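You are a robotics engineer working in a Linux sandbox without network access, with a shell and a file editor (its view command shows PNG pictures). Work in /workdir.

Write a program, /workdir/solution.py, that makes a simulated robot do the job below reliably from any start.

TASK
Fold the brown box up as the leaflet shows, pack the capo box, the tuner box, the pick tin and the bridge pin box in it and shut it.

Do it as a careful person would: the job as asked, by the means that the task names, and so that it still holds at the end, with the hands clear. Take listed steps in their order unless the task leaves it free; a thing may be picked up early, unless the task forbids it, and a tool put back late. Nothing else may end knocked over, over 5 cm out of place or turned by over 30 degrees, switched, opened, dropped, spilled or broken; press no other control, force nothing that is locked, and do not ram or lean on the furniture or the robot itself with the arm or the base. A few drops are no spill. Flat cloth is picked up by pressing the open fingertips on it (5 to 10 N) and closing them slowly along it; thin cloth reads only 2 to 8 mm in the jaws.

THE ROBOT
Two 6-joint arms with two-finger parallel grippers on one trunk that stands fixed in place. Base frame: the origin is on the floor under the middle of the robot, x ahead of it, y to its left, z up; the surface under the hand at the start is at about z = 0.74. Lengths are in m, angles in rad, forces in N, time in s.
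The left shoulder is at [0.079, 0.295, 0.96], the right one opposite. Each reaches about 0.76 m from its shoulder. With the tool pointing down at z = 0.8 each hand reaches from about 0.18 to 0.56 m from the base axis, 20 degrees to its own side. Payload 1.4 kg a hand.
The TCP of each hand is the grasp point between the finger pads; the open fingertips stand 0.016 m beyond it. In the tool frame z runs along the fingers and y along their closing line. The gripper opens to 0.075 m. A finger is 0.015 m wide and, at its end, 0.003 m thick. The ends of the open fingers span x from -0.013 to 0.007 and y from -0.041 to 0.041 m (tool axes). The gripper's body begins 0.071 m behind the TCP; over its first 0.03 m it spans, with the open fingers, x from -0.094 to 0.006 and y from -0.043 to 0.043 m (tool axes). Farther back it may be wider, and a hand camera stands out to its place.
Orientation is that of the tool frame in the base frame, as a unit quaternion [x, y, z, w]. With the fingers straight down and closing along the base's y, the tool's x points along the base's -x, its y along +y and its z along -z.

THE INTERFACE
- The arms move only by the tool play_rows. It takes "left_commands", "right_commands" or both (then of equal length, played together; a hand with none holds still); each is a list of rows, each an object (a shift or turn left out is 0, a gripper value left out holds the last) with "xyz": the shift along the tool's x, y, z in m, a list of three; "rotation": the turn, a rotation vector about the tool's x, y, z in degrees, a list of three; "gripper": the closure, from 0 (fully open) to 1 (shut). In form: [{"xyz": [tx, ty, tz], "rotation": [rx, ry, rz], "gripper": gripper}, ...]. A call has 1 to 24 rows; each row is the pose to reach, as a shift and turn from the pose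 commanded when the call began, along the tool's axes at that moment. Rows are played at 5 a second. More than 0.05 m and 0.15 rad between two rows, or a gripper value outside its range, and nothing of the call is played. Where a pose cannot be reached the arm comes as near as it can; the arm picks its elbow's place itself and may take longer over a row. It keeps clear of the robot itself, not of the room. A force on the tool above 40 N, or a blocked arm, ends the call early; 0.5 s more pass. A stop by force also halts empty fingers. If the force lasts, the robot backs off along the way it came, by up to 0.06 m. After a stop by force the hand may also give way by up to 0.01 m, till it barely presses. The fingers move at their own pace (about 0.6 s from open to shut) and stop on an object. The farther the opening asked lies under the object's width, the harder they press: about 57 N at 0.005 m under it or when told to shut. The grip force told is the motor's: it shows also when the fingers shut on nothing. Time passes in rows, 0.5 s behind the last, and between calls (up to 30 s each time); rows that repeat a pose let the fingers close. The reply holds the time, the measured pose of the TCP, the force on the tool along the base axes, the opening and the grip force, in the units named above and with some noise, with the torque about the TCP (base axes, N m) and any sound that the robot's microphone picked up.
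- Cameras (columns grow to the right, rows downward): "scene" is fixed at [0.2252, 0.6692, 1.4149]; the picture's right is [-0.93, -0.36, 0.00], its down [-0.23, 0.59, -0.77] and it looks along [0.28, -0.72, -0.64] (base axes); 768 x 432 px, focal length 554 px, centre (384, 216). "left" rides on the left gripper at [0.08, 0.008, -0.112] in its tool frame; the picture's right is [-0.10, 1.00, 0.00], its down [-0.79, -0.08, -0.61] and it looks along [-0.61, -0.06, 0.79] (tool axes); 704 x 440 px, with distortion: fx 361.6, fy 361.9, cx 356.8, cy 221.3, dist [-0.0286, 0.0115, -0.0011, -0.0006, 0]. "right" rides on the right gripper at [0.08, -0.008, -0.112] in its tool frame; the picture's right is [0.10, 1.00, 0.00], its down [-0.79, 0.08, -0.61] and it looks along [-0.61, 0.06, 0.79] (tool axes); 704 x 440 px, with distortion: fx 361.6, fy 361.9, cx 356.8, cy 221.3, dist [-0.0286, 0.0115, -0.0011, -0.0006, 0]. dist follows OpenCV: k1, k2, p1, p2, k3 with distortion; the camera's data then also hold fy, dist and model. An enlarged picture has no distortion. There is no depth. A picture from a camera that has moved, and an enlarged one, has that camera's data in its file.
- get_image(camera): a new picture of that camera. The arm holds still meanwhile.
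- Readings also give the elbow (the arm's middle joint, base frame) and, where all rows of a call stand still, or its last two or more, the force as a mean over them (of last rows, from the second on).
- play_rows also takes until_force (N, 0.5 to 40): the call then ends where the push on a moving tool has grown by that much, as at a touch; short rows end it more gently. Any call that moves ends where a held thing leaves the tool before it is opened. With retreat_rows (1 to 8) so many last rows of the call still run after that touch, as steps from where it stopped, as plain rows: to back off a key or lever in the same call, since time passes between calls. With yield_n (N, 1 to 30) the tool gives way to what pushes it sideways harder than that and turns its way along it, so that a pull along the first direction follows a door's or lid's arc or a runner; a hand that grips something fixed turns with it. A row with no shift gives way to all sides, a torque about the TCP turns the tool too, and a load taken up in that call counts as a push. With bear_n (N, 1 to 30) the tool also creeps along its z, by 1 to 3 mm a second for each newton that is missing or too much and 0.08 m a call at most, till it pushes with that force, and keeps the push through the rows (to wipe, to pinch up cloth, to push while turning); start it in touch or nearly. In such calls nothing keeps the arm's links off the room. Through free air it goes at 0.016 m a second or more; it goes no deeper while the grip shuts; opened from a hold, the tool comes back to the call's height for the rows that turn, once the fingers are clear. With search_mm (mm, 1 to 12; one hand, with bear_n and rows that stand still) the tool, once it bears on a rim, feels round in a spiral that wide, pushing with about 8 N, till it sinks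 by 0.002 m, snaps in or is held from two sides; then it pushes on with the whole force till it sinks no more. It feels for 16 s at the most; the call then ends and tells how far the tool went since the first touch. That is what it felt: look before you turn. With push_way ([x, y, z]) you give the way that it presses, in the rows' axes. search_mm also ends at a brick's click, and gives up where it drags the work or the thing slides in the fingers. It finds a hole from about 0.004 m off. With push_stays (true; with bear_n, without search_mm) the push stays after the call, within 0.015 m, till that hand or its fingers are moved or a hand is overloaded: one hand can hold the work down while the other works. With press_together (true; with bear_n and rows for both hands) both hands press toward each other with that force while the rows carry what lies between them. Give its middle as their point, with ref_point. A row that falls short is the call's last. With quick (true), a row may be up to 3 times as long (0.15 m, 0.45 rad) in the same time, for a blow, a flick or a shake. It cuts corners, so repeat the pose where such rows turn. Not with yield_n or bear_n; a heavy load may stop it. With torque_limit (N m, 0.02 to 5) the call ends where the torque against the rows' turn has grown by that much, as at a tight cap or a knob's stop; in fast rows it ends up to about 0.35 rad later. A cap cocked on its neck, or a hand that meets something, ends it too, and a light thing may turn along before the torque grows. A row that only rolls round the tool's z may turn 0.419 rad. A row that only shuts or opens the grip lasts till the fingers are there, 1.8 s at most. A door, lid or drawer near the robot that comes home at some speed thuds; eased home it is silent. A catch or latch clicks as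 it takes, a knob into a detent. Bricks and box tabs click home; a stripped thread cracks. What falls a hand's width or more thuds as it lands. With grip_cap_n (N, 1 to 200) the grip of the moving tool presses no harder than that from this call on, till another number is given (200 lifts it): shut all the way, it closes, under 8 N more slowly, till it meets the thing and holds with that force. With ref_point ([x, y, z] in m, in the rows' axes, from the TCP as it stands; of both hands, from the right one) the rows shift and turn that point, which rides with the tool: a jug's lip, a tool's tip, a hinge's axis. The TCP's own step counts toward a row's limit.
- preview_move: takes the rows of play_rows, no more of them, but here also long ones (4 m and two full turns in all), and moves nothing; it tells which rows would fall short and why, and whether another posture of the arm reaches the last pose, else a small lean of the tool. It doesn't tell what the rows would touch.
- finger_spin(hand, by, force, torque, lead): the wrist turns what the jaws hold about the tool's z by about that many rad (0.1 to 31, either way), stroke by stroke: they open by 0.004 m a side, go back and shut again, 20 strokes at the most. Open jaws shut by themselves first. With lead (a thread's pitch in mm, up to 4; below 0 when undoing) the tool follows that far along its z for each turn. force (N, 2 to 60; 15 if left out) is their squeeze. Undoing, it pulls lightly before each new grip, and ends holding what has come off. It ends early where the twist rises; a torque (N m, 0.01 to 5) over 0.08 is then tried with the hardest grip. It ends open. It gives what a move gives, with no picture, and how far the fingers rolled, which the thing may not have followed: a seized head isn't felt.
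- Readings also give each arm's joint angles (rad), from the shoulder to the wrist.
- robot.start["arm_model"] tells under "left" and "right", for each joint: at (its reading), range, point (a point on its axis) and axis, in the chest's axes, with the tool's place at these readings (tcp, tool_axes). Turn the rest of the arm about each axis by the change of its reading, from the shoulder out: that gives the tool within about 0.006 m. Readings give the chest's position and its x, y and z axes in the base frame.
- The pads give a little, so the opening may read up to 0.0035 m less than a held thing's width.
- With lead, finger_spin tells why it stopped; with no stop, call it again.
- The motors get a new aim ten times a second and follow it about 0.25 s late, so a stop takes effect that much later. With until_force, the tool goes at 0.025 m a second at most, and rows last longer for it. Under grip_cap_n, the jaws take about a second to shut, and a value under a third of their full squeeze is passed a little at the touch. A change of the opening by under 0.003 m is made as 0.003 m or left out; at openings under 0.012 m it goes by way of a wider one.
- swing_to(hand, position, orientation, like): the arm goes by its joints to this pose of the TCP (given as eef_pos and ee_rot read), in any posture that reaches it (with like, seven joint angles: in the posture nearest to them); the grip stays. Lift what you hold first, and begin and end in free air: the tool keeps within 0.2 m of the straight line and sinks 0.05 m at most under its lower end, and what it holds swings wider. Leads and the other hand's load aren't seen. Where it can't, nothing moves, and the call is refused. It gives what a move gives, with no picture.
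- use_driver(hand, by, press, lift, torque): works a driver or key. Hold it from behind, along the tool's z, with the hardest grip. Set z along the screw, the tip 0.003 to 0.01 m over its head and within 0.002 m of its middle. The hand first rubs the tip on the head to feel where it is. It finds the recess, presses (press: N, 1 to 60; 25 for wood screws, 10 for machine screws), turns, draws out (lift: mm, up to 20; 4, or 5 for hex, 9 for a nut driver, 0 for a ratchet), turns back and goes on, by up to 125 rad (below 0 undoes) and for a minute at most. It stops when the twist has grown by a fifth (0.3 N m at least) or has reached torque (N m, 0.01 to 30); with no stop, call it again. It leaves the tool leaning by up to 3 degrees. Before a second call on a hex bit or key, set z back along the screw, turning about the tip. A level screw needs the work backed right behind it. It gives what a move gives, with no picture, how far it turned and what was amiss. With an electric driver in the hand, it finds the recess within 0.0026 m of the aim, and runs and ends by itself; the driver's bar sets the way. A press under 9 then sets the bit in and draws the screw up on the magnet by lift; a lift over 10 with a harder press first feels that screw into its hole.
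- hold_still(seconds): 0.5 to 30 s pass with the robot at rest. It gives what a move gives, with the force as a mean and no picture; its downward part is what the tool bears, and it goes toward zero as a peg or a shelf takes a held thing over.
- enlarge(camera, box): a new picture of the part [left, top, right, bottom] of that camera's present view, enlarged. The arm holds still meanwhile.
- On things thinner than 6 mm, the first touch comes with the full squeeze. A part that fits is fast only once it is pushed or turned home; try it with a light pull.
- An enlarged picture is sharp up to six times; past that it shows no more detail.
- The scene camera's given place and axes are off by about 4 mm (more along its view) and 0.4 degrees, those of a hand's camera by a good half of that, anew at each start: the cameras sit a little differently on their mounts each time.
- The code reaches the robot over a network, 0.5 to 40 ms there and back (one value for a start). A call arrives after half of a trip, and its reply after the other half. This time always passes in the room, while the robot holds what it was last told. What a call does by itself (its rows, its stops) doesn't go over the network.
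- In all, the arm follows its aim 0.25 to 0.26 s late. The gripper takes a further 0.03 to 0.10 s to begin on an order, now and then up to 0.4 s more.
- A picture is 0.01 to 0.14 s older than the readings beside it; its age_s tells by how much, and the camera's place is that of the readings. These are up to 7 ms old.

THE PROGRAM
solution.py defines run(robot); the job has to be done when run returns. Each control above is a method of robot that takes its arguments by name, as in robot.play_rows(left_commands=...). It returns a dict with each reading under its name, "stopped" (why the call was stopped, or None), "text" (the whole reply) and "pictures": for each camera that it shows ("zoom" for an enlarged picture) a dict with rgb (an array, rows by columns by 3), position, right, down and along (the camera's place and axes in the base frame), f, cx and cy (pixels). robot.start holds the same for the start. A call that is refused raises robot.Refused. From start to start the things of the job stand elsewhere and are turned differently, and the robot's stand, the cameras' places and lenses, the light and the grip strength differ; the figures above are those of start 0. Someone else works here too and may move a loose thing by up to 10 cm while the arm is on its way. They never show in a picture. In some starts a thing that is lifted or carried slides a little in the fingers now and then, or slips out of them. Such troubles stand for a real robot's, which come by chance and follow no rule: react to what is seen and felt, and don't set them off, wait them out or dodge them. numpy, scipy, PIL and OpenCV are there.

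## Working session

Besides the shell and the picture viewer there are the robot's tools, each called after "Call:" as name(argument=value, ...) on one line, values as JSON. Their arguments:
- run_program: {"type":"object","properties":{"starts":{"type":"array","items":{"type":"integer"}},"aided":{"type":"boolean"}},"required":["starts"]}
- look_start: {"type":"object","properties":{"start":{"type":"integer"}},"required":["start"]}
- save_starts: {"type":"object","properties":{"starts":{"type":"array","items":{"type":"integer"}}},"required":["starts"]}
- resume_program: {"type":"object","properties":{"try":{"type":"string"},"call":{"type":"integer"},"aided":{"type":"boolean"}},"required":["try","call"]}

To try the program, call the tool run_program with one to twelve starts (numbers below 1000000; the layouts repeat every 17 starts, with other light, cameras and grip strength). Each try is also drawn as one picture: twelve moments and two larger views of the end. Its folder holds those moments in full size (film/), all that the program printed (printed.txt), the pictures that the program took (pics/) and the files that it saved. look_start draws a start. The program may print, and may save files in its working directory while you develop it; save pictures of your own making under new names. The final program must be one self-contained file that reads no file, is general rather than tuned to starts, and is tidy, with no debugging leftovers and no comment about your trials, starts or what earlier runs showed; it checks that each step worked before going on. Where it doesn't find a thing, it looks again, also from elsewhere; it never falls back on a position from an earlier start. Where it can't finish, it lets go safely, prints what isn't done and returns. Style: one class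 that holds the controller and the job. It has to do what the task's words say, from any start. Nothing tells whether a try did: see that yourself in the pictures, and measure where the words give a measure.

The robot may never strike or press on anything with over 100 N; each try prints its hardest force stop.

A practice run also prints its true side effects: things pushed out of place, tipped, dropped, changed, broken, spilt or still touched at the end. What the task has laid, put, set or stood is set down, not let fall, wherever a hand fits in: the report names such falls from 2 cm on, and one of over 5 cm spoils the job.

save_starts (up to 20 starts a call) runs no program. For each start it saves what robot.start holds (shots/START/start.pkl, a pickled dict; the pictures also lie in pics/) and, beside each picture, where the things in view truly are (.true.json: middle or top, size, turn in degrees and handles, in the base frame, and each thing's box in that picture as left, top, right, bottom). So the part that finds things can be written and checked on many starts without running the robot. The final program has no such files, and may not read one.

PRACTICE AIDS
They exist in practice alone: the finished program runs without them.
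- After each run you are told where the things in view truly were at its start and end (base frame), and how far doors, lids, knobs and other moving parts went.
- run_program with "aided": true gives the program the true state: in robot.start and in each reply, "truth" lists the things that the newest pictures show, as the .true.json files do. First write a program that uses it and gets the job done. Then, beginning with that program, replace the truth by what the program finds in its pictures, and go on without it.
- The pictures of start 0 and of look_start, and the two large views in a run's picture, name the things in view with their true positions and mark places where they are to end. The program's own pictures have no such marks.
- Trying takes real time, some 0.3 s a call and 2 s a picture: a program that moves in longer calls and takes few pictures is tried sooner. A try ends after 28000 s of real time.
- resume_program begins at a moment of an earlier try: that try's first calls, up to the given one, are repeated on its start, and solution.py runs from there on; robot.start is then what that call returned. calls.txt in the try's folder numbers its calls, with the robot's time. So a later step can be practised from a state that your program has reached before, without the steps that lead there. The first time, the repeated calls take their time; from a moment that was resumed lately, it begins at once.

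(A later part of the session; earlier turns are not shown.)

```bash
cd /workdir; cat fin/1geo.py
```

```text
"""Folds the brown mailer box as its leaflet shows, packs the four small things into it and shuts it.

The arms are first calibrated on the flat blank. After every step both hand cameras look at the box,
and a model of its fifteen panels is fitted to the pictures; that tells where the box is and what is
left to do.

Box frame: u runs from the front wall to the lid, v to the left, z up from the table. Spots on the box
are given in mm, poses in m, folds in degrees. Moves are written for the left hand (s = 1) and are
mirrored for the right one (s = -1).
"""
from contextlib import suppress

import cv2
import numpy as np
from scipy.ndimage import map_coordinates
from scipy.optimize import least_squares
from scipy.spatial.transform import Rotation

# ---------------------------------------------------------------------------------------- the robot
HAND = {1: "left", -1: "right"}
TABLE = 0.74
BODY = 0.166  # how far ahead the robot's body hangs over the table
TOUCH = TABLE + 0.0016  # where a fingertip seems to be that presses lightly on the blank
DOWN = np.diag([-1.0, 1.0, -1.0])
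MIRROR = np.diag([1.0, -1.0, 1.0, 1.0])
LIMITS = np.array([(-2.583, 3.019), (-1.536, 2.059), (0.035, 3.054), (-1.536, 1.536), (0.035, 3.107), (-2.059, 2.059)])
# The soft joints: stiffness (N m/rad), friction and sag (a fixed part and a part per N m), play and flex (per N m).
GAIN = np.array([80.0, 80, 80, 10, 10, 10])
STICK = np.radians([(0.26, 0.33, 0.75, 0.57, 0.55, 0.62), (0, 0.09, 0, 0.3, 0.9, 0)])
SAG = np.radians([(0.05, 0.15, -0.08, -0.1, 0.05, 0.05), (0, -0.03, 0, 0, -0.4, 0)])
PLAY = np.radians([0.17, 0.06, 0.02, 0.05, 0.04, 0.03])
FLEX = np.radians([0, 0.1, 0.05, 0.5, 0.4, 0])
MASSES = ((1.47, (0, 0, 0.13)), (0.98, (0.12, 0, 0.05)), (0.47, (0.03, 0, -0.05)), (0.4, (0, 0, 0)), (0.7, (-0.04, 0, -0.09)))
STRAIN = 0.112  # the farthest that a command may lie beyond the tool, lest the arm count as blocked
OPEN = 75
TIP = np.array([0.0005, 0, 0.015])
CORNER = np.array([0.006, 0, 0.015])
SLACK = (0, 0, 0)
# A finger from tip to root (mm): the tool's z, the x of its far edge, its thickness.
FINGER = np.array([(15, -5, 2.5), (-12, -29, 6), (-33, -52, 14), (-44, -72, 20), (-52, -94, 24), (-62, -94, 24)])
# Capsules round an arm (mm): link, both ends, radius, and whether it rides on the fingers.
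SHELL = ((4, (3, 1, 12), (0, 12, -52), 8, 1), (4, (-3, 1, 12), (-88, 12, -52), 8, 1), (4, (2, 12, -62), (-90, 12, -62), 14, 1),
         (4, (-44, -22, -80), (-44, 22, -80), 26, 0), (4, (-44, 0, -95), (-44, 0, -170), 32, 0),
         (4, (-44, 0, -123), (80, 0, -121), 9, 0), (4, (86, 0, -119), (88, 0, -122), 22, 0),
         (2, (-8, 0, 0), (9, 0, -60), 46, 0), (2, (6, 0, -50), (68, 0, -77), 37, 0), (1, (0, 0, 60), (250, 0, 62), 42, 0))
# Views for the calibration: the spot looked at (mm from the middle of the work place) and the hand's lean.
CALIBRATION = ((0, 20, 8, 8, 20), (40, 0, 45, 12, 0), (0, 0, 25, 10, -45), (-40, 30, 5, 30, 0), (-20, 20, 15, 35, 85),
               (40, 20, 6, 12, 115), (0, 0, 32, -3, 85), (60, 30, 38, 20, 45))

# ------------------------------------------------------------------------------------------ the box
HALF = 1.4  # half the card's thickness; the creases lie at that depth
# Panel: its parent, a point and the axis of their crease, its outline on the flat blank (left half, or left one of a pair).
PANELS = {
    "floor": (None, None, None, [(-69.1, 0), (-69.1, 86.5), (69, 86.5), (69, 0)]),
    "front": ("floor", (-69.1, 0), (0, 1), [(-69.1, 0), (-69.1, 86.6), (-114.1, 86.6), (-114.1, 0)]),
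    "top": ("front", (-114.1, 0), (0, 1), [(-114.1, 0), (-114.1, 82.6), (-120.9, 82.6), (-120.9, 0)]),
    "inner": ("top", (-120.9, 0), (0, 1), [(-120.9, 0), (-120.9, 82.6), (-162.3, 79.7), (-162.3, 64.5), (-165.2, 63),
                                           (-165.2, 31), (-162.3, 29), (-162.3, 0)]),
    "back": ("floor", (69, 0), (0, -1), [(69, 0), (69, 85.2), (114, 85.2), (114, 0)]),
    "lid": ("back", (114, 0), (0, -1), [(114, 0), (114, 81.8), (240, 81.8), (240, 0)]),
    "tuck": ("lid", (240, 0), (0, -1), [(240, 0), (240, 76.1), (276, 63.8), (276, 0)]),
    "side": ("floor", (0, 86.5), (1, 0), [(-65.7, 86.5), (-65.7, 130), (65.7, 130), (65.7, 86.5)]),
    "fear": ("side", (-65.7, 0), (0, 1), [(-65.7, 88.7), (-123.3, 88.7), (-123.3, 118.2), (-103.5, 128.1), (-65.7, 128.1)]),
    "bear": ("side", (65.7, 0), (0, -1), [(65.7, 88.7), (117.1, 88.7), (117.1, 118.2), (97.3, 128.1), (65.7, 128.1)]),
    "wing": ("lid", (0, 81.8), (1, 0), [(119.7, 81.8), (121.4, 87.5), (126, 94.1), (134.3, 101.9), (145.7, 109.7),
                                        (159.2, 116.9), (219.2, 116.9), (233, 81.8)]),
}
PARTS = [(name, s) for name, panel in PANELS.items() for s in ((1, -1) if panel[3][0][1] else (0,))]
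CREASES = PARTS[1:]
ROLLING = 0.405  # the least x of the box that leaves a hand room before its front wall
# Least and greatest x, y and yaw at which the arms work best on the flat blank, and on the tray's lid.
STATIONS = (((0.39, -0.04, -4), (0.405, 0.04, 4)), ((0.376, -0.03, -1), (0.384, 0.03, 1)))
# Thing: its size, the direction of its hue against the mat's (degrees) and the least strength of that hue, its row in the box.
ROWS = FORE, AFT = -26, 23
THINGS = {"capo box": ((72, 36, 18), 0, 0.32, FORE), "tuner box": ((62, 40, 18), 115, 0.28, AFT),
          "pick tin": ((55, 40, 16), 287, 0.5, AFT), "bridge pin box": ((50, 36, 16), 217, 0.2, FORE)}


# ----------------------------------------------------------------------------------------- geometry
def turn(vector):
    return cv2.Rodrigues(np.array(vector, float))[0]


def rot(axis, deg):
    return turn(np.radians(deg) * np.eye(3)["xyz".index(axis)])


def rotvec(r):
    return Rotation.from_matrix(r).as_rotvec()


def pose(p=(0, 0, 0), r=np.eye(3)):
    t = np.eye(4)
    t[:3, :3], t[:3, 3] = r, p
    return t


def inv(t):
    return pose(-t[:3, :3].T @ t[:3, 3], t[:3, :3].T)


def carry(t, points):
    return np.asarray(points, float) @ t[:3, :3].T + t[:3, 3]


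def nudged(t, step):
    return t @ pose(step[:3], turn(step[3:6]))


def between(a, b):
    """Shift and turn from one pose to another, along the first one's axes."""
    d = inv(a) @ b
    return np.r_[d[:3, 3], rotvec(d[:3, :3])]


def blend(a, b, share):
    return nudged(a, share * between(a, b))


def lying(x, y, yaw):
    return pose((x, y, TABLE), rot("z", yaw))


def place_of(t):
    return np.array([t[0, 3], t[1, 3], np.degrees(np.arctan2(t[1, 0], t[0, 0]))])


def mirrored(s, t):
    return MIRROR @ t @ MIRROR if s < 0 else t


def lean(side=0, front=0, spin=0):
    """Axes of a left hand that leans to its own side and to the front; spin 90 turns its camera to its own side."""
    return rot("y", -front) @ rot("x", -side) @ rot("z", -spin) @ DOWN


def at(spot, axes, point=TIP):
    """The tool pose with these axes that puts a point of the tool on a spot (mm)."""
    return pose(np.array(spot) / 1000 - axes @ point, axes)


def moved(t, u=0, v=0, z=0):
    return pose(np.array([u, v, z]) / 1000) @ t


def drawn_back(t, mm):
    return t @ pose((0, 0, -mm / 1000))


def viewing(spot, axes, mm):
    """The tool pose with these axes whose camera sees a spot from that far, clear of the fingers."""
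    return at(spot, axes, (0.08, 0.008, -0.112) + rot("y", -22)[:, 2] * mm / 1000)


def to(goal=None, push=None, gap=None):
    """A way point: pose, push (N, then N m) and opening (mm); what is left out stays as it was."""
    return goal, push, gap


def links(s, q):
    """Frames of upper arm, forearm, wrist, palm and tool for an arm's six joint angles."""
    d = np.degrees(q)
    upper = pose((0.06, 0.3 * s, 0.96), rot("z", -s * d[0])) @ pose((0.02, 0, 0), rot("y", d[1]))
    fore = upper @ pose((0, 0, 0.264), rot("y", d[2] - 90))
    wrist = fore @ pose((0.245, 0, 0.06), rot("y", d[3] - 90))
    palm = wrist @ pose((0, 0, -0.074), rot("x", s * (d[4] - 90)))
    return upper, fore, wrist, palm, palm @ pose(r=rot("z", s * d[5])) @ pose((-0.044, 0, -0.1663), DOWN)


def corrected(s, q, errors):
    """The tool's pose for joint angles, given the errors of the joints and of the shoulder's place."""
    return pose(errors[12:]) @ links(s, q + errors[:6])[-1]


def joints_for(s, t):
    """Joint angles for a tool pose, and their least margin (rad) to a limit; below 0 it is out of reach."""
    w = carry(t, (-0.044, 0, -0.1663)) - (0.06, 0.3 * s, 0.96)
    bearing = np.arctan2(w[1], w[0])
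    m = rot("z", -np.degrees(bearing)) @ t[:3, :3] @ DOWN
    pitch, yaw, roll = np.arctan2(m[0, 2], m[2, 2]), -np.arcsin(np.clip(m[1, 2], -1, 1)), np.arctan2(m[1, 0], m[1, 1])
    x, z = np.hypot(w[0], w[1]) - 0.02 + 0.074 * np.sin(pitch), w[2] + 0.074 * np.cos(pitch)
    a, b, span = 0.264, np.hypot(0.245, 0.06), np.hypot(x, z)
    bend = np.arccos(np.clip((span ** 2 - a * a - b * b) / (2 * a * b), -1, 1))
    shoulder = np.arctan2(x, z) - np.arctan2(b * np.sin(bend), a + b * np.cos(bend))
    elbow = bend + np.arctan2(0.06, 0.245)
    q = np.array([-s * bearing, shoulder, elbow, pitch + np.pi - shoulder - elbow, np.pi / 2 + s * yaw, s * roll])
    return q, min((q - LIMITS[:, 0]).min(), (LIMITS[:, 1] - q).min(), 5 * (a + b - 0.012 - span))


def ease(s, *poses):
    """The least margin (rad) that an arm has at these tool poses, as far as it matters."""
    angles, margins = zip(*(joints_for(s, t) for t in poses))
    return min(*margins, *(1.9 - abs(q[5]) for q in angles), 0.3)


def within(s, q):
    """The tool pose at these joint angles, cut to what the arm can take."""
    return links(s, np.clip(q, LIMITS[:, 0] + (0.01, 0.01, 0.55, 0.01, 0.05, 0.01), LIMITS[:, 1] - 0.01))[-1]


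def torques(s, q, push=np.zeros(6)):
    """Joint torques of the arm's own weight, and those that make a force and moment at the fingertips."""
    frames = upper, fore, wrist, palm, tool = links(s, q)
    points = np.array([(0.06, 0.3 * s, 0.96), upper[:3, 3], fore[:3, 3], wrist[:3, 3], palm[:3, 3], palm[:3, 3]])
    axes = np.array([(0, 0, -s), upper[:3, 1], upper[:3, 1], upper[:3, 1], s * palm[:3, 0], s * palm[:3, 2]])
    weight = np.zeros(6)
    for i, (frame, (mass, middle)) in enumerate(zip(frames, MASSES)):
        arm = carry(frame, middle) - points
        weight[:i + 2] -= 9.81 * mass * (axes[:, 0] * arm[:, 1] - axes[:, 1] * arm[:, 0])[:i + 2]
    return weight, np.cross(axes, carry(tool, TIP) - points) @ push[:3] + axes @ push[3:]


def finger_points(gap, which=(1, -1)):
    """Points along the fingers' edges, in the tool frame."""
    z = np.r_[np.arange(15, -33, -1.0), np.arange(-33, -63, -3.0)]
    far, thick = (np.interp(-z, -FINGER[:, 0], FINGER[:, k]) for k in (1, 2))
    return np.vstack([np.column_stack([x + 0 * z, side * (gap / 2 + depth), z])
                      for side in which for x in (6, far, (6 + far) / 2) for depth in (0 * z, thick)]) / 1000


def hand_points(gap):
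    """Points on the fingers, the gripper's body and the camera."""
    body = [(x, y, -75) for x in range(-94, 7, 20) for y in (-43, 0, 43)]
    camera = [(x, y, -112 + z) for x in (30, 65, 105) for y in (-22, 22) for z in (-20, 8)]
    return np.vstack([finger_points(gap)[::4], np.array(body + camera) / 1000])


def shell(s, q, gap):
    """Ends and radii of the capsules round an arm."""
    frames = links(s, q)
    parts = [(carry(frames[link], (np.array([a, b]) + (0, rides * gap / 2, 0)) * (1, side, 1) / 1000), radius / 1000)
             for link, a, b, radius, rides in SHELL for side in (1, -1)[:1 + rides]]
    return np.array([part[0] for part in parts]), np.array([part[1] for part in parts])


def folded(name, folds):
    """Carries the flat blank's points of a (left) panel to their place at these folds."""
    parent, point, axis, _ = PANELS[name]
    if parent is None:
        return np.eye(4)
    p, r = np.array([*point, HALF]) / 1000, turn(np.radians(folds.get(name, 0)) * np.array([*axis, 0]))
    return folded(parent, folds) @ pose(p - r @ p, r)


def outline(name):
    points = np.array(PANELS[name][3], float)
    return points if points[0, 1] else np.vstack([points[1:-1], points[-2:0:-1] * (1, -1)])


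def inside(polygon, points):
    a, b, x, y = polygon, np.roll(polygon, -1, 0), points[:, :1], points[:, 1:2]
    edge = a[:, 0] + (y - a[:, 1]) * (b[:, 0] - a[:, 0]) / (b[:, 1] - a[:, 1] + 1e-12)
    return (((a[:, 1] > y) != (b[:, 1] > y)) & (x < edge)).sum(1) % 2 == 1


def standoff(name, folds, points):
    """How far (mm) the nearest of these points stands off a panel's outer face."""
    local = carry(inv(folded(name, folds)), points) * 1000
    return -local[inside(outline(name), local), 2].max(initial=-99)


def against(name, folds, spot, axes, gap=0.0, finger=0, clear=0.0):
    """The tool pose with a fingertip over a spot of a panel, and that finger just touching the panel's outer face."""
    frame = folded(name, folds)
    t = frame @ at((*spot, 0), frame[:3, :3].T @ axes, TIP + (0, finger * (gap / 2 + 1) / 1000, 0))
    off = standoff(name, folds, carry(t, finger_points(gap, (finger,) if finger else (1, -1))))
    return moved(t, *frame[:3, 2] * (min(off, 0) - clear))


def inward(name, folds):
    """The way (box frame) in which a push folds a panel further."""
    return folded(name, folds)[:3, 2]


def panel_frames(box, folds):
    """Frames of all panels, from the box's pose and the angles of its creases."""
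    sides = {s: {name: angle for (name, side), angle in folds.items() if side in (0, s)} for s in (1, 0, -1)}
    return [box @ (MIRROR if s < 0 else np.eye(4)) @ folded(name, sides[s]) for name, s in PARTS]


def rim(name):
    """Points round a panel's edge (m) and the outward directions there."""
    corners, points, ways = outline(name), [], []
    for a, b in zip(corners, np.roll(corners, -1, 0)):
        length = np.linalg.norm(b - a)
        way = np.array([a[1] - b[1], b[0] - a[0]]) / length
        way *= -1 if inside(corners, ((a + b) / 2 + 0.2 * way)[None])[0] else 1
        for share in np.arange(2.5, length - 2, 4) / length:
            points.append((*(a + share * (b - a)), HALF))
            ways.append((*way, 0))
    return np.array(points) / 1000, np.array(ways)


OUTLINES = [outline(name) for name, _ in PARTS]
CORNERS = [np.column_stack([corners, np.full(len(corners), HALF)]) / 1000 for corners in OUTLINES]
RIMS = [rim(name) for name, _ in PARTS]


# ----------------------------------------------------------------------------------------- pictures
def camera_pose(picture):
    u, _, v = np.linalg.svd(np.column_stack([picture[axis] for axis in ("right", "down", "along")]))
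    return pose(picture["position"], u @ v)


def pixels(view, points):
    local = carry(inv(view["pose"]), points)
    return local[..., :2] / np.maximum(local[..., 2:], 0.01) * view["focal"] + view["centre"]


def rays(view, spots):
    return np.column_stack([(spots - view["centre"]) / view["focal"], np.ones(len(spots))]) @ view["pose"][:3, :3].T


def sample(image, spots):
    return map_coordinates(image, [spots[..., 1], spots[..., 0]], order=1)


def fill(mask, spots, value=1):
    cv2.fillPoly(mask, [np.round(np.clip(spots, -4000, 4000) * 8).astype(np.int32)], value, shift=3)


def hull(spots):
    return cv2.convexHull(spots.astype(np.float32))[:, 0]


def view_of(picture, where):
    """A picture without distortion, its colours told against the green mat's, and how like card each pixel is."""
    focal, centre = np.array([picture["f"], picture.get("fy") or picture["f"]]), np.array([picture["cx"], picture["cy"]])
    rgb = np.asarray(picture["rgb"], np.float32)
    if picture.get("dist") is not None:
        rgb = cv2.undistort(rgb, np.vstack([np.column_stack([np.diag(focal), centre]), (0, 0, 1)]), np.array(picture["dist"]))
    rgb = cv2.GaussianBlur(rgb, (0, 0), 0.8) + 4
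    hue, light = np.log(rgb[..., ::2] / rgb[..., 1:2]), rgb.mean(2)
    mat = (hue.mean(2) < -0.075) & (hue.mean(2) > -0.2) & (abs(hue[..., 0] + 0.08) < 0.13) & (light > 60)
    green = np.median(hue[mat], 0) if mat.sum() > 2000 else np.array([-0.1, -0.12])
    hue -= green
    depth = np.clip((hue - (0.24, -0.12)) @ (0.16, -0.26) / 0.093, 0, 1)
    off = np.linalg.norm(hue - (0.24, -0.12) - depth[..., None] * (0.16, -0.26), axis=2)
    card = np.clip((0.12 - off) / 0.05, -1, 1) * (light > 38)
    bare = (np.linalg.norm(hue, axis=2) < 0.1) & (light > 0.4 * np.median(light))
    other = cv2.morphologyEx(np.float32(~bare & (card < 0)), cv2.MORPH_OPEN, np.ones((5, 5)))
    return dict(pose=where, focal=focal, centre=centre, hue=hue, white=-green @ (1, 1j), light=light, card=np.float32(card), bare=np.float32(bare),
                other=other, free=np.ones_like(light))


def cluttered(views, points):
    """Which points may lie in something other than the box: one picture shows such a thing there, and none the bare mat."""
    bare, other = (np.any([sample(view[kind], pixels(view, points)) > 0.5 for view in views], 0) for kind in ("bare", "other"))
    return other & ~bare


def hits(frames, origin, ways):
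    """How far along each ray every panel is met."""
    found = np.full((len(frames), len(ways)), np.inf)
    for k, (frame, corners) in enumerate(zip(frames, OUTLINES)):
        start, way = carry(inv(frame), origin) * 1000, ways @ frame[:3, :3] * 1000
        far = (HALF - start[2]) / (way[:, 2] + 1e-9)
        met = (far > 0) & inside(corners + 0.4 * np.sign(corners - corners.mean(0)), start + far[:, None] * way)
        found[k, met] = far[met]
    return found


def covered(views, frames):
    """How well the panels' shadows in the pictures cover the card and nothing else."""
    corners, total = [carry(frame, points) for frame, points in zip(frames, CORNERS)], 0
    for view in views:
        card = view["card"][::2, ::2]
        mask = np.zeros(card.shape, np.uint8)
        for spots in np.split(pixels(view, np.vstack(corners)) / 2, np.cumsum([len(c) for c in corners])[:-1]):
            fill(mask, spots)
        total += cv2.sumElems(cv2.multiply(card, mask, dtype=cv2.CV_32F))[0]
    return total


def contour(view, frames, reach):
    """The model's outline in a picture: panel and place of each point, its normal, and where card ends near it (else nan)."""
    owner = np.concatenate([np.full(len(points), k) for k, (points, _) in enumerate(RIMS)])
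    local, ways = (np.vstack(part) for part in zip(*RIMS))
    axes, origins = np.array(frames)[owner, :3, :3], np.array(frames)[owner, :3, 3]

    def seen(points):
        return pixels(view, np.einsum("nij,nj->ni", axes, points) + origins)
    middle = seen(local)
    along = seen(local + np.cross(ways, (0, 0, 0.001))) - middle
    normal = along[:, ::-1] * (1, -1) / np.linalg.norm(along, axis=1)[:, None]
    normal *= np.sign(((seen(local + 0.001 * ways) - middle) * normal).sum(1))[:, None]
    local[:, 2] += np.sign(((seen(local + (0, 0, 0.001)) - middle) * normal).sum(1)) * HALF / 1000
    spots = seen(local)
    keep = np.all([sample(view["free"], spots + d * normal) > 0.99 for d in (-4, 0, 4)], 0)
    for d in (1.5, 4):
        keep &= np.isinf(hits(frames, view["pose"][:3, 3], rays(view, spots + d * normal)).min(0))
    owner, local, spots, normal = owner[keep], local[keep], spots[keep], normal[keep]
    steps = np.arange(-reach - 3, reach + 3.1, 0.5)
    line = spots[:, None] + steps[:, None] * normal[:, None]
    red, card, steps = sample(view["hue"][..., 0], line), sample(view["card"], line), steps[6:-6]
    drop = (red[:, 4:-8] - red[:, 8:-4]) * (card[:, :-12] > -0.5) * (card[:, 12:] < 0)
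    best = np.argmax(drop * np.exp(-0.5 * (steps / reach) ** 2), 1)
    near = np.maximum(drop, 0) ** 2 * (abs(steps - steps[best, None]) < 1.6)
    shift = np.where(near.max(1, initial=0) > 0.07 ** 2, near @ steps / (near.sum(1) + 1e-9), np.nan)
    return owner, local, normal, spots + shift[:, None] * normal


def misses(view, frames, marks):
    """How far (pixels) the model's outline points lie off the edges that were found for them."""
    owner, local, normal, found = marks
    frames = np.array(frames)[owner]
    return ((pixels(view, np.einsum("nij,nj->ni", frames[:, :3, :3], local) + frames[:, :3, 3]) - found) * normal).sum(1)


def fitted(model, start, spread, reaches):
    """Fits the numbers of a model (they give views and panel frames) to the edges.

    Gives the numbers, their inverse covariance in units of the spread, and each panel's share of outline found."""
    x = np.zeros(len(start))
    for reach in reaches:
        views, frames = model(start + x * spread)
        marks = [contour(view, frames, reach) for view in views]

        def errors(numbers):
            views, frames = model(start + numbers * spread)
            return np.concatenate([misses(view, frames, mark) for view, mark in zip(views, marks)])
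        error = errors(x)
        found = np.isfinite(error)
        slope = np.column_stack([errors(x + 0.01 * e) - error for e in np.eye(len(x))])[found] / 0.01
        error, step = error[found], np.zeros(len(x))
        for _ in range(6):
            weight = 1 / (max(0.6, reach / 5) ** 2 + (error + slope @ step) ** 2) / 2
            sureness = (slope.T * weight) @ slope + np.eye(len(x))
            step = -np.linalg.solve(sureness, slope.T @ (weight * error) + x)
        x += step
    owner, good = np.concatenate([mark[0] for mark in marks]), abs(np.nan_to_num(errors(x), nan=9)) < 1.5
    return start + x * spread, sureness, [np.bincount(owner, share, len(PARTS)) for share in (good, None)]


def find_blank(view):
    """Where the flat blank lies by one picture: x, y, yaw, and the share of it that is seen to match."""
    cell, best = 0.004, (0.4, 0, 0, -1)
    x, y = np.meshgrid(np.arange(-0.15, 1.0, cell), np.arange(-0.65, 0.65, cell), indexing="ij")
    table = sample(view["card"], pixels(view, np.dstack([x, y, np.full_like(x, TABLE + 0.003)])))
    for yaw in np.arange(-44, 45, 2):
        shape = np.zeros((161, 161), np.uint8)
        for frame, corners in zip(panel_frames(lying(0, 0, yaw), {}), CORNERS):
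            fill(shape, carry(frame, corners)[:, 1::-1] / cell + 80)
        score = cv2.matchTemplate(table, 2 * shape.astype(np.float32) - cv2.dilate(shape, np.ones((13, 13))), cv2.TM_CCORR)
        i, j = np.unravel_index(score.argmax(), score.shape)
        if score[i, j] / shape.sum() > best[3]:
            best = (x[i + 80, 0], y[0, j + 80], yaw, score[i, j] / shape.sum())
    return best


def searched(score, start, steps, ranges):
    """The numbers that score best: each is tried over its range, if it has one, and in ever finer steps."""
    best, top = np.array(start, float), score(start)
    for fineness in (1, 1, 0.4, 0.4, 0.15):
        for k, step in enumerate(steps):
            for values in (ranges[k] * (fineness == 1), best[k] + fineness * step * np.array([-2, -1, 1, 2] if step else [])):
                for value in values:
                    trial = np.r_[best[:k], value, best[k + 1:]]
                    gain = score(trial) - top
                    if gain > 0:
                        best, top = trial, top + gain
    return best


def block(place, size):
    return carry(place, [np.multiply(size, (x, y, z)) / 1000 for x in (-0.5, 0.5) for y in (-0.5, 0.5) for z in (0, 1)])


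def patches(view, name):
    """Outlines of the patches in a thing's colour: as it is, and as glare fades it toward white."""
    _, shade, strength, _ = THINGS[name]
    hue, way = view["hue"] @ (1, 1j), np.exp(1j * np.radians(shade))
    colour, white = hue / way, view["white"]
    pure = (colour.real > strength) & (abs(colour.imag) < 0.36 * colour.real)
    faded = (hue - white) * abs(2 * strength * way - white) / (2 * strength * way - white)
    faded = (faded.real > -0.05) & (abs(faded.imag) < 0.06 + 0.25 * faded.real) & (abs(hue) > 0.11)
    for mask in (pure, pure | faded):
        mask = np.uint8(mask & (view["light"] > 12) & (view["free"] > 0))
        mask = cv2.morphologyEx(cv2.morphologyEx(mask, cv2.MORPH_CLOSE, np.ones((3, 3))), cv2.MORPH_OPEN, np.ones((3, 3)))
        for patch in cv2.findContours(mask, cv2.RETR_EXTERNAL, cv2.CHAIN_APPROX_SIMPLE)[0]:
            x, y, width, height = cv2.boundingRect(patch)
            if pure[y:y + height, x:x + width].mean() > 0.05:
                yield hull(patch[:, 0])


def resting(size, x, y, yaw, pitch=0):
    """The pose of a block with its lowest edge on the table."""
    return lying(x, y, yaw) @ pose((0, 0, abs(np.sin(np.radians(pitch))) * size[0] / 2000), rot("y", pitch))


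def find_thing(view, name, propped=False):
    """The patch of a picture that is most like a thing: its misfit (mm), its pose, and its size as it lies (flat, on edge or propped up)."""
    length, width, height = THINGS[name][0]
    ways = np.array([(np.cos(a), np.sin(a)) for a in np.linspace(0, 2 * np.pi, 32, endpoint=False)]).T
    guesses = [(size, doubt, (yaw,)) for size, doubt in (((length, width, height), 0), ((length, height, width), 0.6)) for yaw in (0, 60, 120)]
    guesses += [((length, width, height), 2.2, (yaw, 35)) for yaw in range(0, 360 * propped, 60)]
    eye, best = view["pose"][:3, 3], (np.inf, None, None)
    for spots in patches(view, name):
        ray = rays(view, (spots.min(0) + spots.max(0))[None] / 2)[0]
        far = (TABLE + 0.01 - eye[2]) / ray[2]
        middle, mm = eye + far * ray, 1000 * far / view["focal"][0]
        if not (far > 0 and 0.1 < middle[0] < 0.8 and abs(middle[1]) < 0.6 and 400 < cv2.contourArea(spots) * mm ** 2 < 6000):
            continue
        for size, doubt, angles in guesses:
            def errors(x):
                over = (spots @ ways).max(0) - (pixels(view, block(resting(size, *x), size)) @ ways).max(0)
                return (over - np.clip(over.mean(), -1, 2)) * mm
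            fit = least_squares(errors, (*middle[:2], *angles), x_scale=[0.001] * 2 + [2] * len(angles), method="lm", max_nfev=60)
            best = min(best, (doubt + np.sqrt(np.mean(fit.fun ** 2)), resting(size, *fit.x), size), key=lambda match: match[0])
    return best


def matches(view, name, places, size):
    """How well (0 to 1) a thing's patch in a picture agrees with its lying at each of these places."""
    def area(spots):
        mask = np.zeros(view["free"].shape, np.uint8)
        fill(mask, spots)
        return mask * view["free"] > 0
    seen = [area(spots) for spots in patches(view, name) if cv2.contourArea(spots) > 1000]
    shadows = [area(hull(pixels(view, block(place, size)))) for place in places]
    return np.array([max([(patch & shadow).sum() / (1 + (patch | shadow).sum()) for patch in seen], default=0) for shadow in shadows])
```

```bash
cd /workdir; cat fin/2poses.py; sed -n 1,330p fin/3class.py
```

```text
# -------------------------------------------------------------- the left hand's poses on the box (mm)
def on_floor(z, v=22):
    """A fingertip on the floor."""
    return at((0, v, z), lean(31, 10))


def on_blank_edge(tilt, out=0, up=0):
    """A pad on the edge of the flat blank, which is tipped up about the far side's crease."""
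    v, z = (216.5 + out) * rot("z", tilt)[:2, 0]
    return at((-20, v - 86.5, z + up), lean(6 - tilt / 4, 3 + 0.4 * tilt), CORNER + (0, OPEN / 2000, 0))


def on_side(angle, force):
    """The outer finger under a side wall, folding it."""
    gap, folds = np.interp(angle, (30, 70, 109, 135), (24, 14, 14, 20)), {"side": angle}
    t = against("side", folds, (0, 118), lean(np.interp(angle, (15, 90, 140, 160), (52, 35, 30, 22)), 12), gap, 1)
    return to(moved(t, z=max(0, 6 - 1000 * carry(t, TIP + (0, gap / 2000, 0))[2])), force * inward("side", folds), gap)


def on_ear(name, angle, force=0, clear=0, up=0):
    """The shut fingers on an ear of the upright side wall."""
    folds = {"side": 86, name: angle}
    u, leaning, spins = (105, (8, 19), (0, 50, 60)) if name == "bear" else (-105, (6, 10), (105, 75, 60))
    t = against(name, folds, (u, 112), lean(*leaning, np.interp(angle, (0, 90, 150), spins)), clear=clear)
    return to(moved(t, z=up), force * inward(name, folds), 0)


def beside_wall(angle, force=0, clear=0, up=0):
    """The shut fingers on the outside of the upright side wall."""
    t = against("side", {"side": angle}, (0, 112), lean(8, 15), clear=clear)
    return to(moved(t, z=up), force * inward("side", {"side": angle}), 0)


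def side_grip(u=40, tilt=0):
    """Jaws across the upright side wall; tilt tips the box up about that wall's foot."""
    return folded("side", {"side": 89 - tilt}) @ at((u, 108.5, HALF), rot("x", -90) @ lean(0, 21))


def inner_grip(front=0, top=0, inner=0):
    return folded("inner", {"front": front, "top": top, "inner": inner}) @ at((-142, 46, HALF), rot("y", -90) @ lean(22, 0, 90))


def profile(front, top, inner, high, low):
    """Outer points (u, z): that high on the front wall, its top's two corners, that far along the inner wall."""
    folds = {"front": front, "top": top, "inner": inner}
    spots = (("front", -69.1 - high), ("front", -114.1), ("top", -120.9), ("inner", -120.9 - low))
    return np.array([1000 * carry(folded(name, folds), (u / 1000, 0, 0))[::2] for name, u in spots])


def jaws(point, tilt, gap, push=SLACK):
    """Jaws across the front wall, the rear fingertip at a point (u, z)."""
    return to(at((point[0], 42, point[1]), rot("y", -tilt) @ lean(18, 0, 90), TIP + (0, gap / 2000, 0)), push, gap)


def raising(front, force=0, clear=0):
    """The shut fingers under the front wall."""
    points, (across, along) = profile(front, 2, 57, 36, 0), rot("z", 27).T[:2, :2]
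    tip = points[0] + across * (((points[:3] - points[0]) @ across - (2.5, 3.5, 4)).min() - clear)
    return jaws(tip + max(0, 8 - tip[1]) * along / along[1], 27, 0, force * rot("y", -min(35, 90 - front))[:, 0])


def rolling(front, top, inner, tilt, loose, push=SLACK, clear=0):
    """One finger before the front wall and one on the inner wall."""
    points, total = profile(front, top, inner, 0, 30), front + top + inner
    across, wall, face = (rot("z", angle)[:2, 0] for angle in (tilt, 90 - front, 90 - total))
    tip = points[3] - face * (clear + 2.5 * max(0, np.sin(np.radians(total - tilt))))
    return jaws(tip, tilt, max(0, (tip - points[0]) @ wall / (across @ wall) + loose), push)


def on_top(z, force=0, v=50):
    """The shut fingers over the top of the rolled front wall."""
    return to(at((-63, v, z), lean(22, 3)), (0.1 * force, -0.15 * force, -force), 0)


def front_grip():
    return at((-65.7, 55, 22), lean(30, -2, 90))


def lid_grip(name, folds, spot, side=42, off=0):
    """Jaws across the lid or one of its flaps, coming from the side."""
    return folded(name, folds) @ at((*spot, HALF + off), rot("y", 90) @ lean(side, 0, 90))


def under_lid(back, lid, force=0):
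    """The lower finger under the lid's wing, raising the back wall."""
    folds, share = {"back": back, "lid": lid}, np.clip((back + lid - 15) / 70, 0, 1)
    axes = blend(pose(r=lean(52, 18)), pose(r=lean(42, 0, 90)), share)[:3, :3]
    return to(against("wing", folds, (165 + 23 * share, 100), axes, 32, 1), force * inward("wing", folds), 32)


def behind_lid(back, lid, gap, clear=0):
    """The upper finger behind the lid; the farther back that leans, the more the pose spares the arm's reach."""
    return against("lid", {"back": back, "lid": lid}, (178, 24), lean(57, np.interp(back, (38, 63), (15, 0)), 15), gap, -1, clear)


def straddling(back, lid):
    """Open jaws with one finger behind the back wall and the other on the lid."""
    folds, points = {"back": back, "lid": lid}, finger_points(OPEN, (-1,))
    poses = [against("back", folds, (105, 32), lean(57, 0, spin), OPEN, 1) for spin in range(0, 90, 2)]
    return poses[max(0, np.argmax([standoff("lid", folds, carry(t, points)) < 0 for t in poses]) - 1)]


def shoehorn(u, z):
    """The shut fingers as a wall for the tuck's edge to slide down on; it overhangs while the tuck still points at it."""
    side, front = (np.interp(u, (-86, -72, -56), angles) for angles in ((42, 36, 25), (-20, -10, 10)))
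    return at((u, -22, z), lean(side, front, 90))


def on_lid(lid, clear=0):
    return against("lid", {"back": 90, "lid": lid}, (226, 0), lean(22, 20, 90), clear=clear)


class BoxPacker:
    def __init__(self, robot):
        self.robot, self.last = robot, robot.start
        self.command = {s: links(s, self.joints(s))[-1] for s in HAND}
        self.mount = {s: inv(self.command[s]) @ camera_pose(self.last["pictures"][HAND[s]]) for s in HAND}
        self.errors = {s: np.zeros(15) for s in HAND}  # of the joints (6), the camera's mount (6) and the shoulder's place (3)
        self.goal, self.push = dict(self.command), {s: np.zeros(6) for s in HAND}
        self.gap = {s: self.opening(s) for s in HAND}
        self.box, self.folds, self.seen, self.worked = lying(0.4, 0, 0), dict.fromkeys(CREASES, 0.0), np.zeros(len(CREASES)), ()
        self.clicks, self.lifted = 0, {}  # lifted: where a hand can set down what it carries
        self.stages = ["tray_steps", "lid_steps", "packing_steps", "shutting_steps"]
        self.views, self.things, self.table_edge = [], {}, 0
        self.tries, self.runs = [], []  # the steps that were begun, and those that ran through

    # ------------------------------------------------------------------------------------- the arms
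    def joints(self, s):
        return np.delete(np.array(self.last[HAND[s] + "_joint angles"]), 2)

    def opening(self, s):
        return 1000 * self.last[HAND[s] + "_finger_gap"]

    def lag(self, s):
        return joints_for(s, self.command[s])[0] - self.joints(s)

    def posture(self, s):
        """The joint angles with their flex and play."""
        return self.joints(s) + FLEX * torques(s, self.joints(s))[0] - PLAY * np.tanh(self.lag(s) / 0.003)

    def tool(self, s):
        """Where the tool truly is."""
        return corrected(s, self.posture(s), self.errors[s])

    def motors(self, s, t):
        """The joint readings at which the tool truly has this pose, and their margin."""
        q, margin = joints_for(s, pose(-self.errors[s][12:]) @ t)
        return q - self.errors[s][:6] - FLEX * torques(s, q)[0], margin

    def placed(self, s, t):
        return self.box @ mirrored(s, t)

    def local(self, s, t):
        return mirrored(s, inv(self.box) @ t)

    def here(self, s):
        return self.local(s, self.goal[s])

    def miss(self, s):
        """How far (mm, box frame) the fingertips lie off their goal."""
        return 1000 * (carry(self.local(s, self.tool(s)), TIP) - carry(self.here(s), TIP))

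    def call(self, control, **arguments):
        try:
            reply = getattr(self.robot, control)(**arguments)
        except self.robot.Refused as refusal:
            raise RuntimeError(refusal)
        self.last = {**self.last, **reply}
        self.clicks += reply["text"].partition("heard")[2].count("click")
        return reply

    def rows(self, s, commands):
        steps = [between(self.command[s], t) for t in commands]
        return [{"xyz": step[:3].tolist(), "rotation": np.degrees(step[3:]).tolist()} for step in steps]

    def play(self, rows, gaps):
        """Plays poses and openings. Card may slide out of the jaws; any other stop is trouble."""
        while any(rows.values()):
            rows, gaps = self.in_short_rows(rows, gaps)
            commands = {s: self.rows(s, rows[s][:24]) for s in rows}
            for s in gaps:
                for row, gap in zip(commands[s], gaps[s]):
                    row["gripper"] = float(np.clip(1 - gap / OPEN, 0, 1))
            reply, played = self.call("play_rows", **{HAND[s] + "_commands": commands[s] for s in rows}), 24
            self.command.update({s: rows[s][:24][-1] for s in rows})
            if reply["stopped"] or "short by" in reply["text"]:
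                self.command = {s: links(s, self.joints(s))[-1] for s in HAND}
                if self.lifted or "left the tool" not in (reply["stopped"] or ""):
                    raise RuntimeError(reply["stopped"] or "a pose was out of reach")
                played, count = int(reply["stopped"].split()[3]) - 1, len(next(iter(rows.values())))
                rows = {s: rows.get(s) or [self.aim(s, self.goal[s], self.push[s])] * count for s in HAND}
                gaps = {s: gaps.get(s) or [self.gap[s]] * count for s in HAND}
            rows, gaps = ({s: values[played:] for s, values in table.items()} for table in (rows, gaps))

    def in_short_rows(self, rows, gaps):
        """Halves the steps that are too long for one row."""
        k = 0
        while k < len(next(iter(rows.values()))):
            before = {s: rows[s][k - 1] if k else self.command[s] for s in rows}
            if max(max(np.linalg.norm(between(before[s], rows[s][k]).reshape(2, 3), axis=1) / (0.048, 0.147)) for s in rows) < 1:
                k += 1
                continue
            for s in rows:
                rows[s].insert(k, blend(before[s], rows[s][k], 0.5))
            for values in gaps.values():
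                values.insert(k, values[max(k - 1, 0)])
        return rows, gaps

    def aim(self, s, t, push, lead=0):
        """The command that brings the soft arm to a pose and makes it push there; lead gets moving joints over their friction."""
        q = self.motors(s, t)[0]
        weight, load = torques(s, q, push)
        if push.any():
            load *= STRAIN / max(STRAIN, np.linalg.norm(between(links(s, q)[-1], links(s, q + load / GAIN)[-1])[:3]))
        return within(s, q + load / GAIN + SAG[0] + SAG[1] * weight + lead * (0.9 * (STICK[0] + STICK[1] * abs(weight)) + PLAY))

    def move(self, s, mine, others=(), step=15, swing=0.09, rest=0):
        """Leads this hand and the other through way points (box frame), by at most step (mm) and swing (rad) a row."""
        paths = {hand: list(path) for hand, path in ((s, mine), (-s, others)) if len(path)}
        legs, states = max(map(len, paths.values())), {}
        for hand, path in paths.items():
            states[hand] = [(self.goal[hand], self.push[hand], self.gap[hand])]
            for point in path + [to()] * (legs - len(path)):
                goal, push, gap = point if isinstance(point, tuple) else to(point)
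                if push is not None:
                    push = (np.r_[push, 0, 0, 0][:6] * (1, hand, 1, hand, 1, hand)).reshape(2, 3) @ self.box[:3, :3].T
                new = (None if goal is None else self.placed(hand, goal), None if push is None else push.ravel(), gap)
                states[hand].append(tuple(old if value is None else value for old, value in zip(states[hand][-1], new)))
        counts = np.ones(legs)
        for hand, path in states.items():
            for k, (a, b) in enumerate(zip(path, path[1:])):
                shift, angle = np.linalg.norm(between(a[0], b[0]).reshape(2, 3), axis=1)
                elbows = [max(0.55, self.motors(hand, state[0])[0][2]) for state in (a, b)]  # a stretched arm must go slowly
                counts[k] = max(counts[k], 1000 * shift / step, angle / swing, np.linalg.norm(a[1] - b[1]) / 2, abs(a[2] - b[2]) / 25,
                                np.ptp(elbows) / np.interp(min(elbows), (0.6, 1.2), (0.05, 0.25)))
        rows, gaps = {}, {}
        for hand, path in states.items():
            rows[hand], openings, before, lead = [], [], self.joints(hand), np.zeros(6)
            for a, b, count in zip(path, path[1:], np.ceil(counts - 1e-6)):
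                for share in np.arange(1, count + 1) / count:
                    goal, push = blend(a[0], b[0], share), a[1] + share * (b[1] - a[1])
                    q = self.motors(hand, goal)[0]
                    moving = abs(q - before) > 0.0015
                    lead, before = np.where(moving, np.sign(q - before), lead / 2), np.where(moving, q, before)
                    rows[hand].append(self.aim(hand, goal, push, lead))
                    openings.append(a[2] + share * (b[2] - a[2]))
            rows[hand] += [self.aim(hand, goal, push, 0.6 * lead)] * rest
            if any(state[2] != self.gap[hand] for state in path):
                gaps[hand] = openings + openings[-1:] * rest
            self.goal[hand], self.push[hand], self.gap[hand] = path[-1]
        self.play(rows, gaps)

    def way(self, s, t, count=0):
        """Poses (box frame) by which a hand gets to another one, turning all its joints evenly."""
        start, end = (joints_for(s, goal)[0] for goal in (self.goal[s], self.placed(s, t)))
        return [self.local(s, links(s, q)[-1]) for q in np.linspace(start, end, 1 + (count or 1 + int(max(abs(end - start)) / 0.4)))[1:]]

    def travel(self, s, mine, others=None):
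        """Goes through free air to a way point for this hand and one for the other."""
        points = {hand: point if isinstance(point, tuple) else to(point) for hand, point in ((s, mine), (-s, others)) if point is not None}
        self.move(s, *([to(t, SLACK, gap) for t in self.way(hand, goal, 4 * (len(points) - 1))] for hand, (goal, _, gap) in points.items()),
                  step=35, swing=0.14, rest=1)

    def reaches(self, s, path):
        """Whether the robot would lead a hand through these poses, with a little room to spare toward its body."""
        commands = [self.aim(s, moved(self.placed(s, t), u=-10, z=-10), np.zeros(6)) for t in self.way(s, path[0]) + path[1:]]
        return "short by" not in self.call("preview_move", **{HAND[s] + "_commands": self.rows(s, commands)})["text"]

    def swing(self, s, t):
        """Sends an arm by its joints to a pose (box frame), whatever it was told before."""
        command = self.aim(s, self.placed(s, t), np.zeros(6))
        self.call("swing_to", hand=HAND[s], position=command[:3, 3].tolist(), orientation=Rotation.from_matrix(command[:3, :3]).as_quat().tolist(),
                  like=np.insert(joints_for(s, command)[0], 2, 0).tolist())
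        self.command[s], self.goal[s], self.push[s] = command, self.placed(s, t), np.zeros(6)

    def settle(self, *hands):
        """Coaxes free hands to within a millimetre of their goals."""
        for _ in range(5):
            rows = {}
            for s in hands:
                if np.linalg.norm(carry(self.tool(s), TIP) - carry(self.goal[s], TIP)) > 0.001:
                    off, weight = self.motors(s, self.goal[s])[0] - self.motors(s, self.tool(s))[0], torques(s, self.joints(s))[0]
                    edge = np.sign(off) * (SAG[0] + SAG[1] * weight) + 0.85 * (STICK[0] + STICK[1] * abs(weight))
                    lead = np.sign(off) * np.maximum(edge, np.sign(off) * self.lag(s))
                    rows[s] = [within(s, self.joints(s) + np.where(abs(off) > 0.001, off + lead, self.lag(s)))]
            self.play(rows, {})

    def grip(self, s, what=None, thickness=0, force=200):
        """Shuts the jaws with at most that force, and makes sure that they hold something that thick (mm)."""
        self.call("play_rows", grip_cap_n=force, **{HAND[s] + "_commands": [{"gripper": 1.0}] * 2})
        self.gap[s] = 0
        if what:
            self.holds(s, what, thickness)

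    def holds(self, s, what, thickness):
        if not max(1, thickness - 4.5) < self.opening(s) < thickness + 4:
            raise RuntimeError(f"the {what} is not in the {HAND[s]} hand")

    def let_go(self):
        """Slackens both hands; each then sets down what it carries, opens, and draws back, or else sideways, out of the work."""
        lifted, self.lifted = self.lifted, {}
        for s in HAND:
            self.goal[s], self.push[s], self.gap[s] = self.tool(s), np.zeros(6), self.opening(s)
        with suppress(RuntimeError):
            self.move(1, [to(), to()], [to(), to()])
        stuck = sorted(HAND, key=lambda hand: (hand in lifted, -self.goal[hand][2, 3]))
        for s in stuck * 2:
            if s not in stuck:
                continue
            with suppress(RuntimeError):
                if s in lifted and self.opening(s) > 1:
                    place = lifted.pop(s)
                    self.move(s, [moved(place, z=1000 * max(0, (self.here(s) - place)[2, 3])), place], rest=1)
            self.goal[s] = self.tool(s)
            back = drawn_back(self.here(s), 55)
            if carry(self.placed(s, back), hand_points(self.gap[s] + 24))[:, 0].min() < BODY:
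                back = moved(self.here(s), v=90, z=5) if self.here(s)[1, 3] < 0.09 else moved(self.here(s), z=55)
            with suppress(RuntimeError):
                self.move(s, [to(gap=min(OPEN, self.gap[s] + 24)), to(), to(), back, moved(back, v=20, z=40)])
                self.travel(s, self.lookout(s))
                stuck.remove(s)
        for s in HAND:
            with suppress(RuntimeError):
                self.swing(s, self.lookout(s))

    # ---------------------------------------------------------------------------------- the cameras
    def view(self, s):
        """A new picture of a hand's camera (0: the scene's), with the arms blanked out."""
        name = HAND.get(s, "scene")
        picture = self.call("get_image", camera=name)["pictures"][name]
        view = view_of(picture, self.tool(s) @ nudged(self.mount[s], self.errors[s][6:12]) if s else camera_pose(picture))
        for hand in HAND:
            tool = self.tool(hand)
            for (a, b), radius in zip(*shell(hand, joints_for(hand, tool)[0], self.opening(hand))):
                for point in np.linspace(a, b, 12):
                    depth = carry(inv(view["pose"]), point)[2]
                    if depth > 1.5 * radius + 0.01:
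                        spot = np.clip(pixels(view, point), -4000, 4000).astype(int).tolist()
                        cv2.circle(view["free"], spot, int(view["focal"][0] * radius / depth) + 3, 0, -1)
            for finger in (1, -1):
                points = carry(tool, finger_points(self.opening(hand), (finger,)))
                if carry(inv(view["pose"]), points)[:, 2].min() > 0.02:
                    fill(view["free"], hull(pixels(view, points)), 0)
        for kind in ("card", "bare", "other"):
            view[kind] *= view["free"]
        return view

    def calibrate(self):
        """Learns each arm's joint errors and camera mount from views of the flat blank and from touches on it."""
        self.box, parked = lying(0, 0, 0), at((220, 430, 220), lean(10, 10, 20))
        for s in HAND:
            self.swing(s, parked)
        self.travel(1, *[to(viewing((420, 20, 15), lean(18, 10, 60), 420), gap=0)] * 2)
        x, y, yaw, _ = max((find_blank(self.view(s)) for s in HAND), key=lambda match: match[3])
        self.travel(-1, parked)
        flat, spread = panel_frames(np.eye(4), {}), np.repeat([0.05, 0.002, 0.005, 0.006], [6, 3, 3, 3])
        blank, sights, touches, numbers = np.array([x, y, yaw]), [], [], np.zeros(33)

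        def meaning(numbers):
            return lying(*blank + numbers[:3] * (0.05, 0.05, 5)), dict(zip(HAND, numbers[3:].reshape(2, -1) * spread))

        def errors(numbers):
            box, arms = meaning(numbers)
            return np.concatenate([weight @ between(box @ seen, corrected(s, q, arms[s]) @ nudged(self.mount[s], arms[s][6:12]))
                                   for s, q, seen, weight in sights]
                                  + [[(carry(corrected(s, q, arms[s]), finger_points(0))[:, 2].min() - TOUCH) / 0.0006 for s, q in touches], numbers])
        for s in HAND:
            for u, v, *leaning in CALIBRATION:
                self.travel(s, to(viewing((420 + u, 500 * s * y + v, 0), lean(*leaning), 300), gap=0))
                view = self.view(s)
                guess = inv(lying(*find_blank(view)[:3])) @ view["pose"]
                scale = np.repeat([0.03, 0.08], 3)
                step, sureness, (found, sought) = fitted(lambda n: ([{**view, "pose": nudged(guess, n)}], flat), np.zeros(6), scale, (24, 16, 8, 4, 2))
                if found.sum() > max(60, 0.7 * sought.sum()):
                    doubt = np.linalg.inv(sureness) * np.outer(scale, scale) + np.diag(np.repeat([0.0006, 0.002], 3) ** 2)
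                    sights.append((s, self.posture(s), nudged(guess, step), np.linalg.inv(np.linalg.cholesky(doubt))))
                    numbers = least_squares(errors, numbers, loss="soft_l1", f_scale=2).x
                    self.errors = meaning(numbers)[1]
            self.travel(s, parked)
        good = np.linalg.norm(errors(numbers)[:-33].reshape(-1, 6), axis=1) < 7
        if any(sum(ok for ok, sight in zip(good, sights) if sight[0] == s) < 6 for s in HAND):
            raise RuntimeError("the views of the blank do not agree")
        self.box = meaning(numbers)[0]
        for axes in (lean(45, 12), lean(20, 5, 90)):
            spot = at((400 - 1000 * self.box[0, 3], 76, 0), axes)
            self.travel(1, *[to(moved(spot, z=50), gap=0)] * 2)
            self.move(1, *[[moved(spot, z=15), to(spot, (0, 0, -3))]] * 2, step=10, rest=2)
            touches += [(s, self.posture(s)) for s in HAND]
            self.move(1, *[[to(moved(spot, z=15), SLACK), moved(spot, z=50)]] * 2, step=20)
        self.box, self.errors = meaning(least_squares(errors, numbers, loss="soft_l1", f_scale=2).x)
        # The views hardly tell how far ahead it all lies; on that the motors' readings are taken at their word.
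        ahead = np.mean([links(s, self.joints(s))[-1][0, 3] - self.tool(s)[0, 3] for s in HAND]) - 0.002
        for s in HAND:
            self.errors[s][12] += ahead
            self.goal[s] = self.tool(s)
        self.box[0, 3] += ahead
        self.table_edge = self.box[0, 3] - 0.165

    def lookout(self, s, side=22, far=380):
        """A pose from which a hand sees the whole box."""
        middle = 1000 * carry(self.box, (0.03, 0, 0)) * (1, s, 0)
        return self.local(s, lying(0, 0, 0) @ mirrored(s, viewing((np.clip(middle[0], 370, 480), middle[1] + 20, 15), lean(side, 10, 60), far)))

    def look(self):
        """Finds the box and the angles of its creases anew, starting from what they should be and from what they were."""
        for side, far in ((22, 380), (10, 420), (32, 420)):
            self.travel(1, *(to(self.lookout(s, side, far), gap=0) for s in HAND))
            views = [self.view(s) for s in HAND]
            belief = np.r_[place_of(self.box), [self.folds[crease] for crease in CREASES]]
            lost = far > 380
            loose = np.array([int(name in self.worked or lost and (not self.clicks or name in "back lid wing tuck")) for name, _ in CREASES])

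            former = np.where(loose, self.seen, belief[3:])

            def frames(numbers):
                return panel_frames(lying(*numbers[:3]), dict(zip(CREASES, numbers[3:])))

            def score(numbers):
                return covered(views, frames(numbers)) - 0.5 * min(abs(numbers - belief)[3:].sum(), 70 + abs(numbers[3:] - former).sum())
            places = belief[:3] + np.mgrid[-3:4, -3:4, -3:4].reshape(3, -1).T * (0.04, 0.04, 20) if lost else [belief[:3]]
            rough = max(places, key=lambda place: score(np.r_[place, belief[3:]]))
            rough = searched(lambda place: score(np.r_[place, belief[3:]]), rough, (0.015, 0.015, 5), [[]] * 3)
            rough = max((searched(score, np.r_[rough, folds], np.r_[0.005, 0.005, 2, 6 * loose], [[]] * 3 + [[0, 20, 45, 70, 90] * k for k in loose])
                         for folds in (belief[3:], former)), key=score)
            numbers, _, (found, sought) = fitted(
                lambda n: ([{**view, "pose": nudged(view["pose"], step)} for view, step in zip(views, n[-12:].reshape(2, 6))], frames(n)),
                np.r_[rough, np.zeros(12)], np.r_[0.005, 0.005, 2, 2 + 3 * loose, np.tile(np.repeat([0.001, 0.003], 3), 2)], (6, 4, 3, 2))
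            if found.sum() > max(80, 0.7 * sought.sum()):
                box = lying(*numbers[:3])
                if max(abs(numbers[:3] - belief[:3]) / (0.015, 0.015, 8)) > 1:  # the box was shoved, so things may have missed it
                    self.things = {}
                self.things.update({name: (box @ inv(self.box) @ place, size) for name, (place, size) in self.things.items() if self.packed(name)})
                self.box, self.seen, self.views = box, numbers[3:-12], views
                self.folds = dict(zip(CREASES, self.seen))
                return
        raise RuntimeError("the box is not to be seen")

    def expect(self, s=0, **folds):
        """Notes the angles at which creases should now stand."""
        self.folds.update({(name, s if (name, s) in CREASES else 0): angle for name, angle in folds.items()})
```

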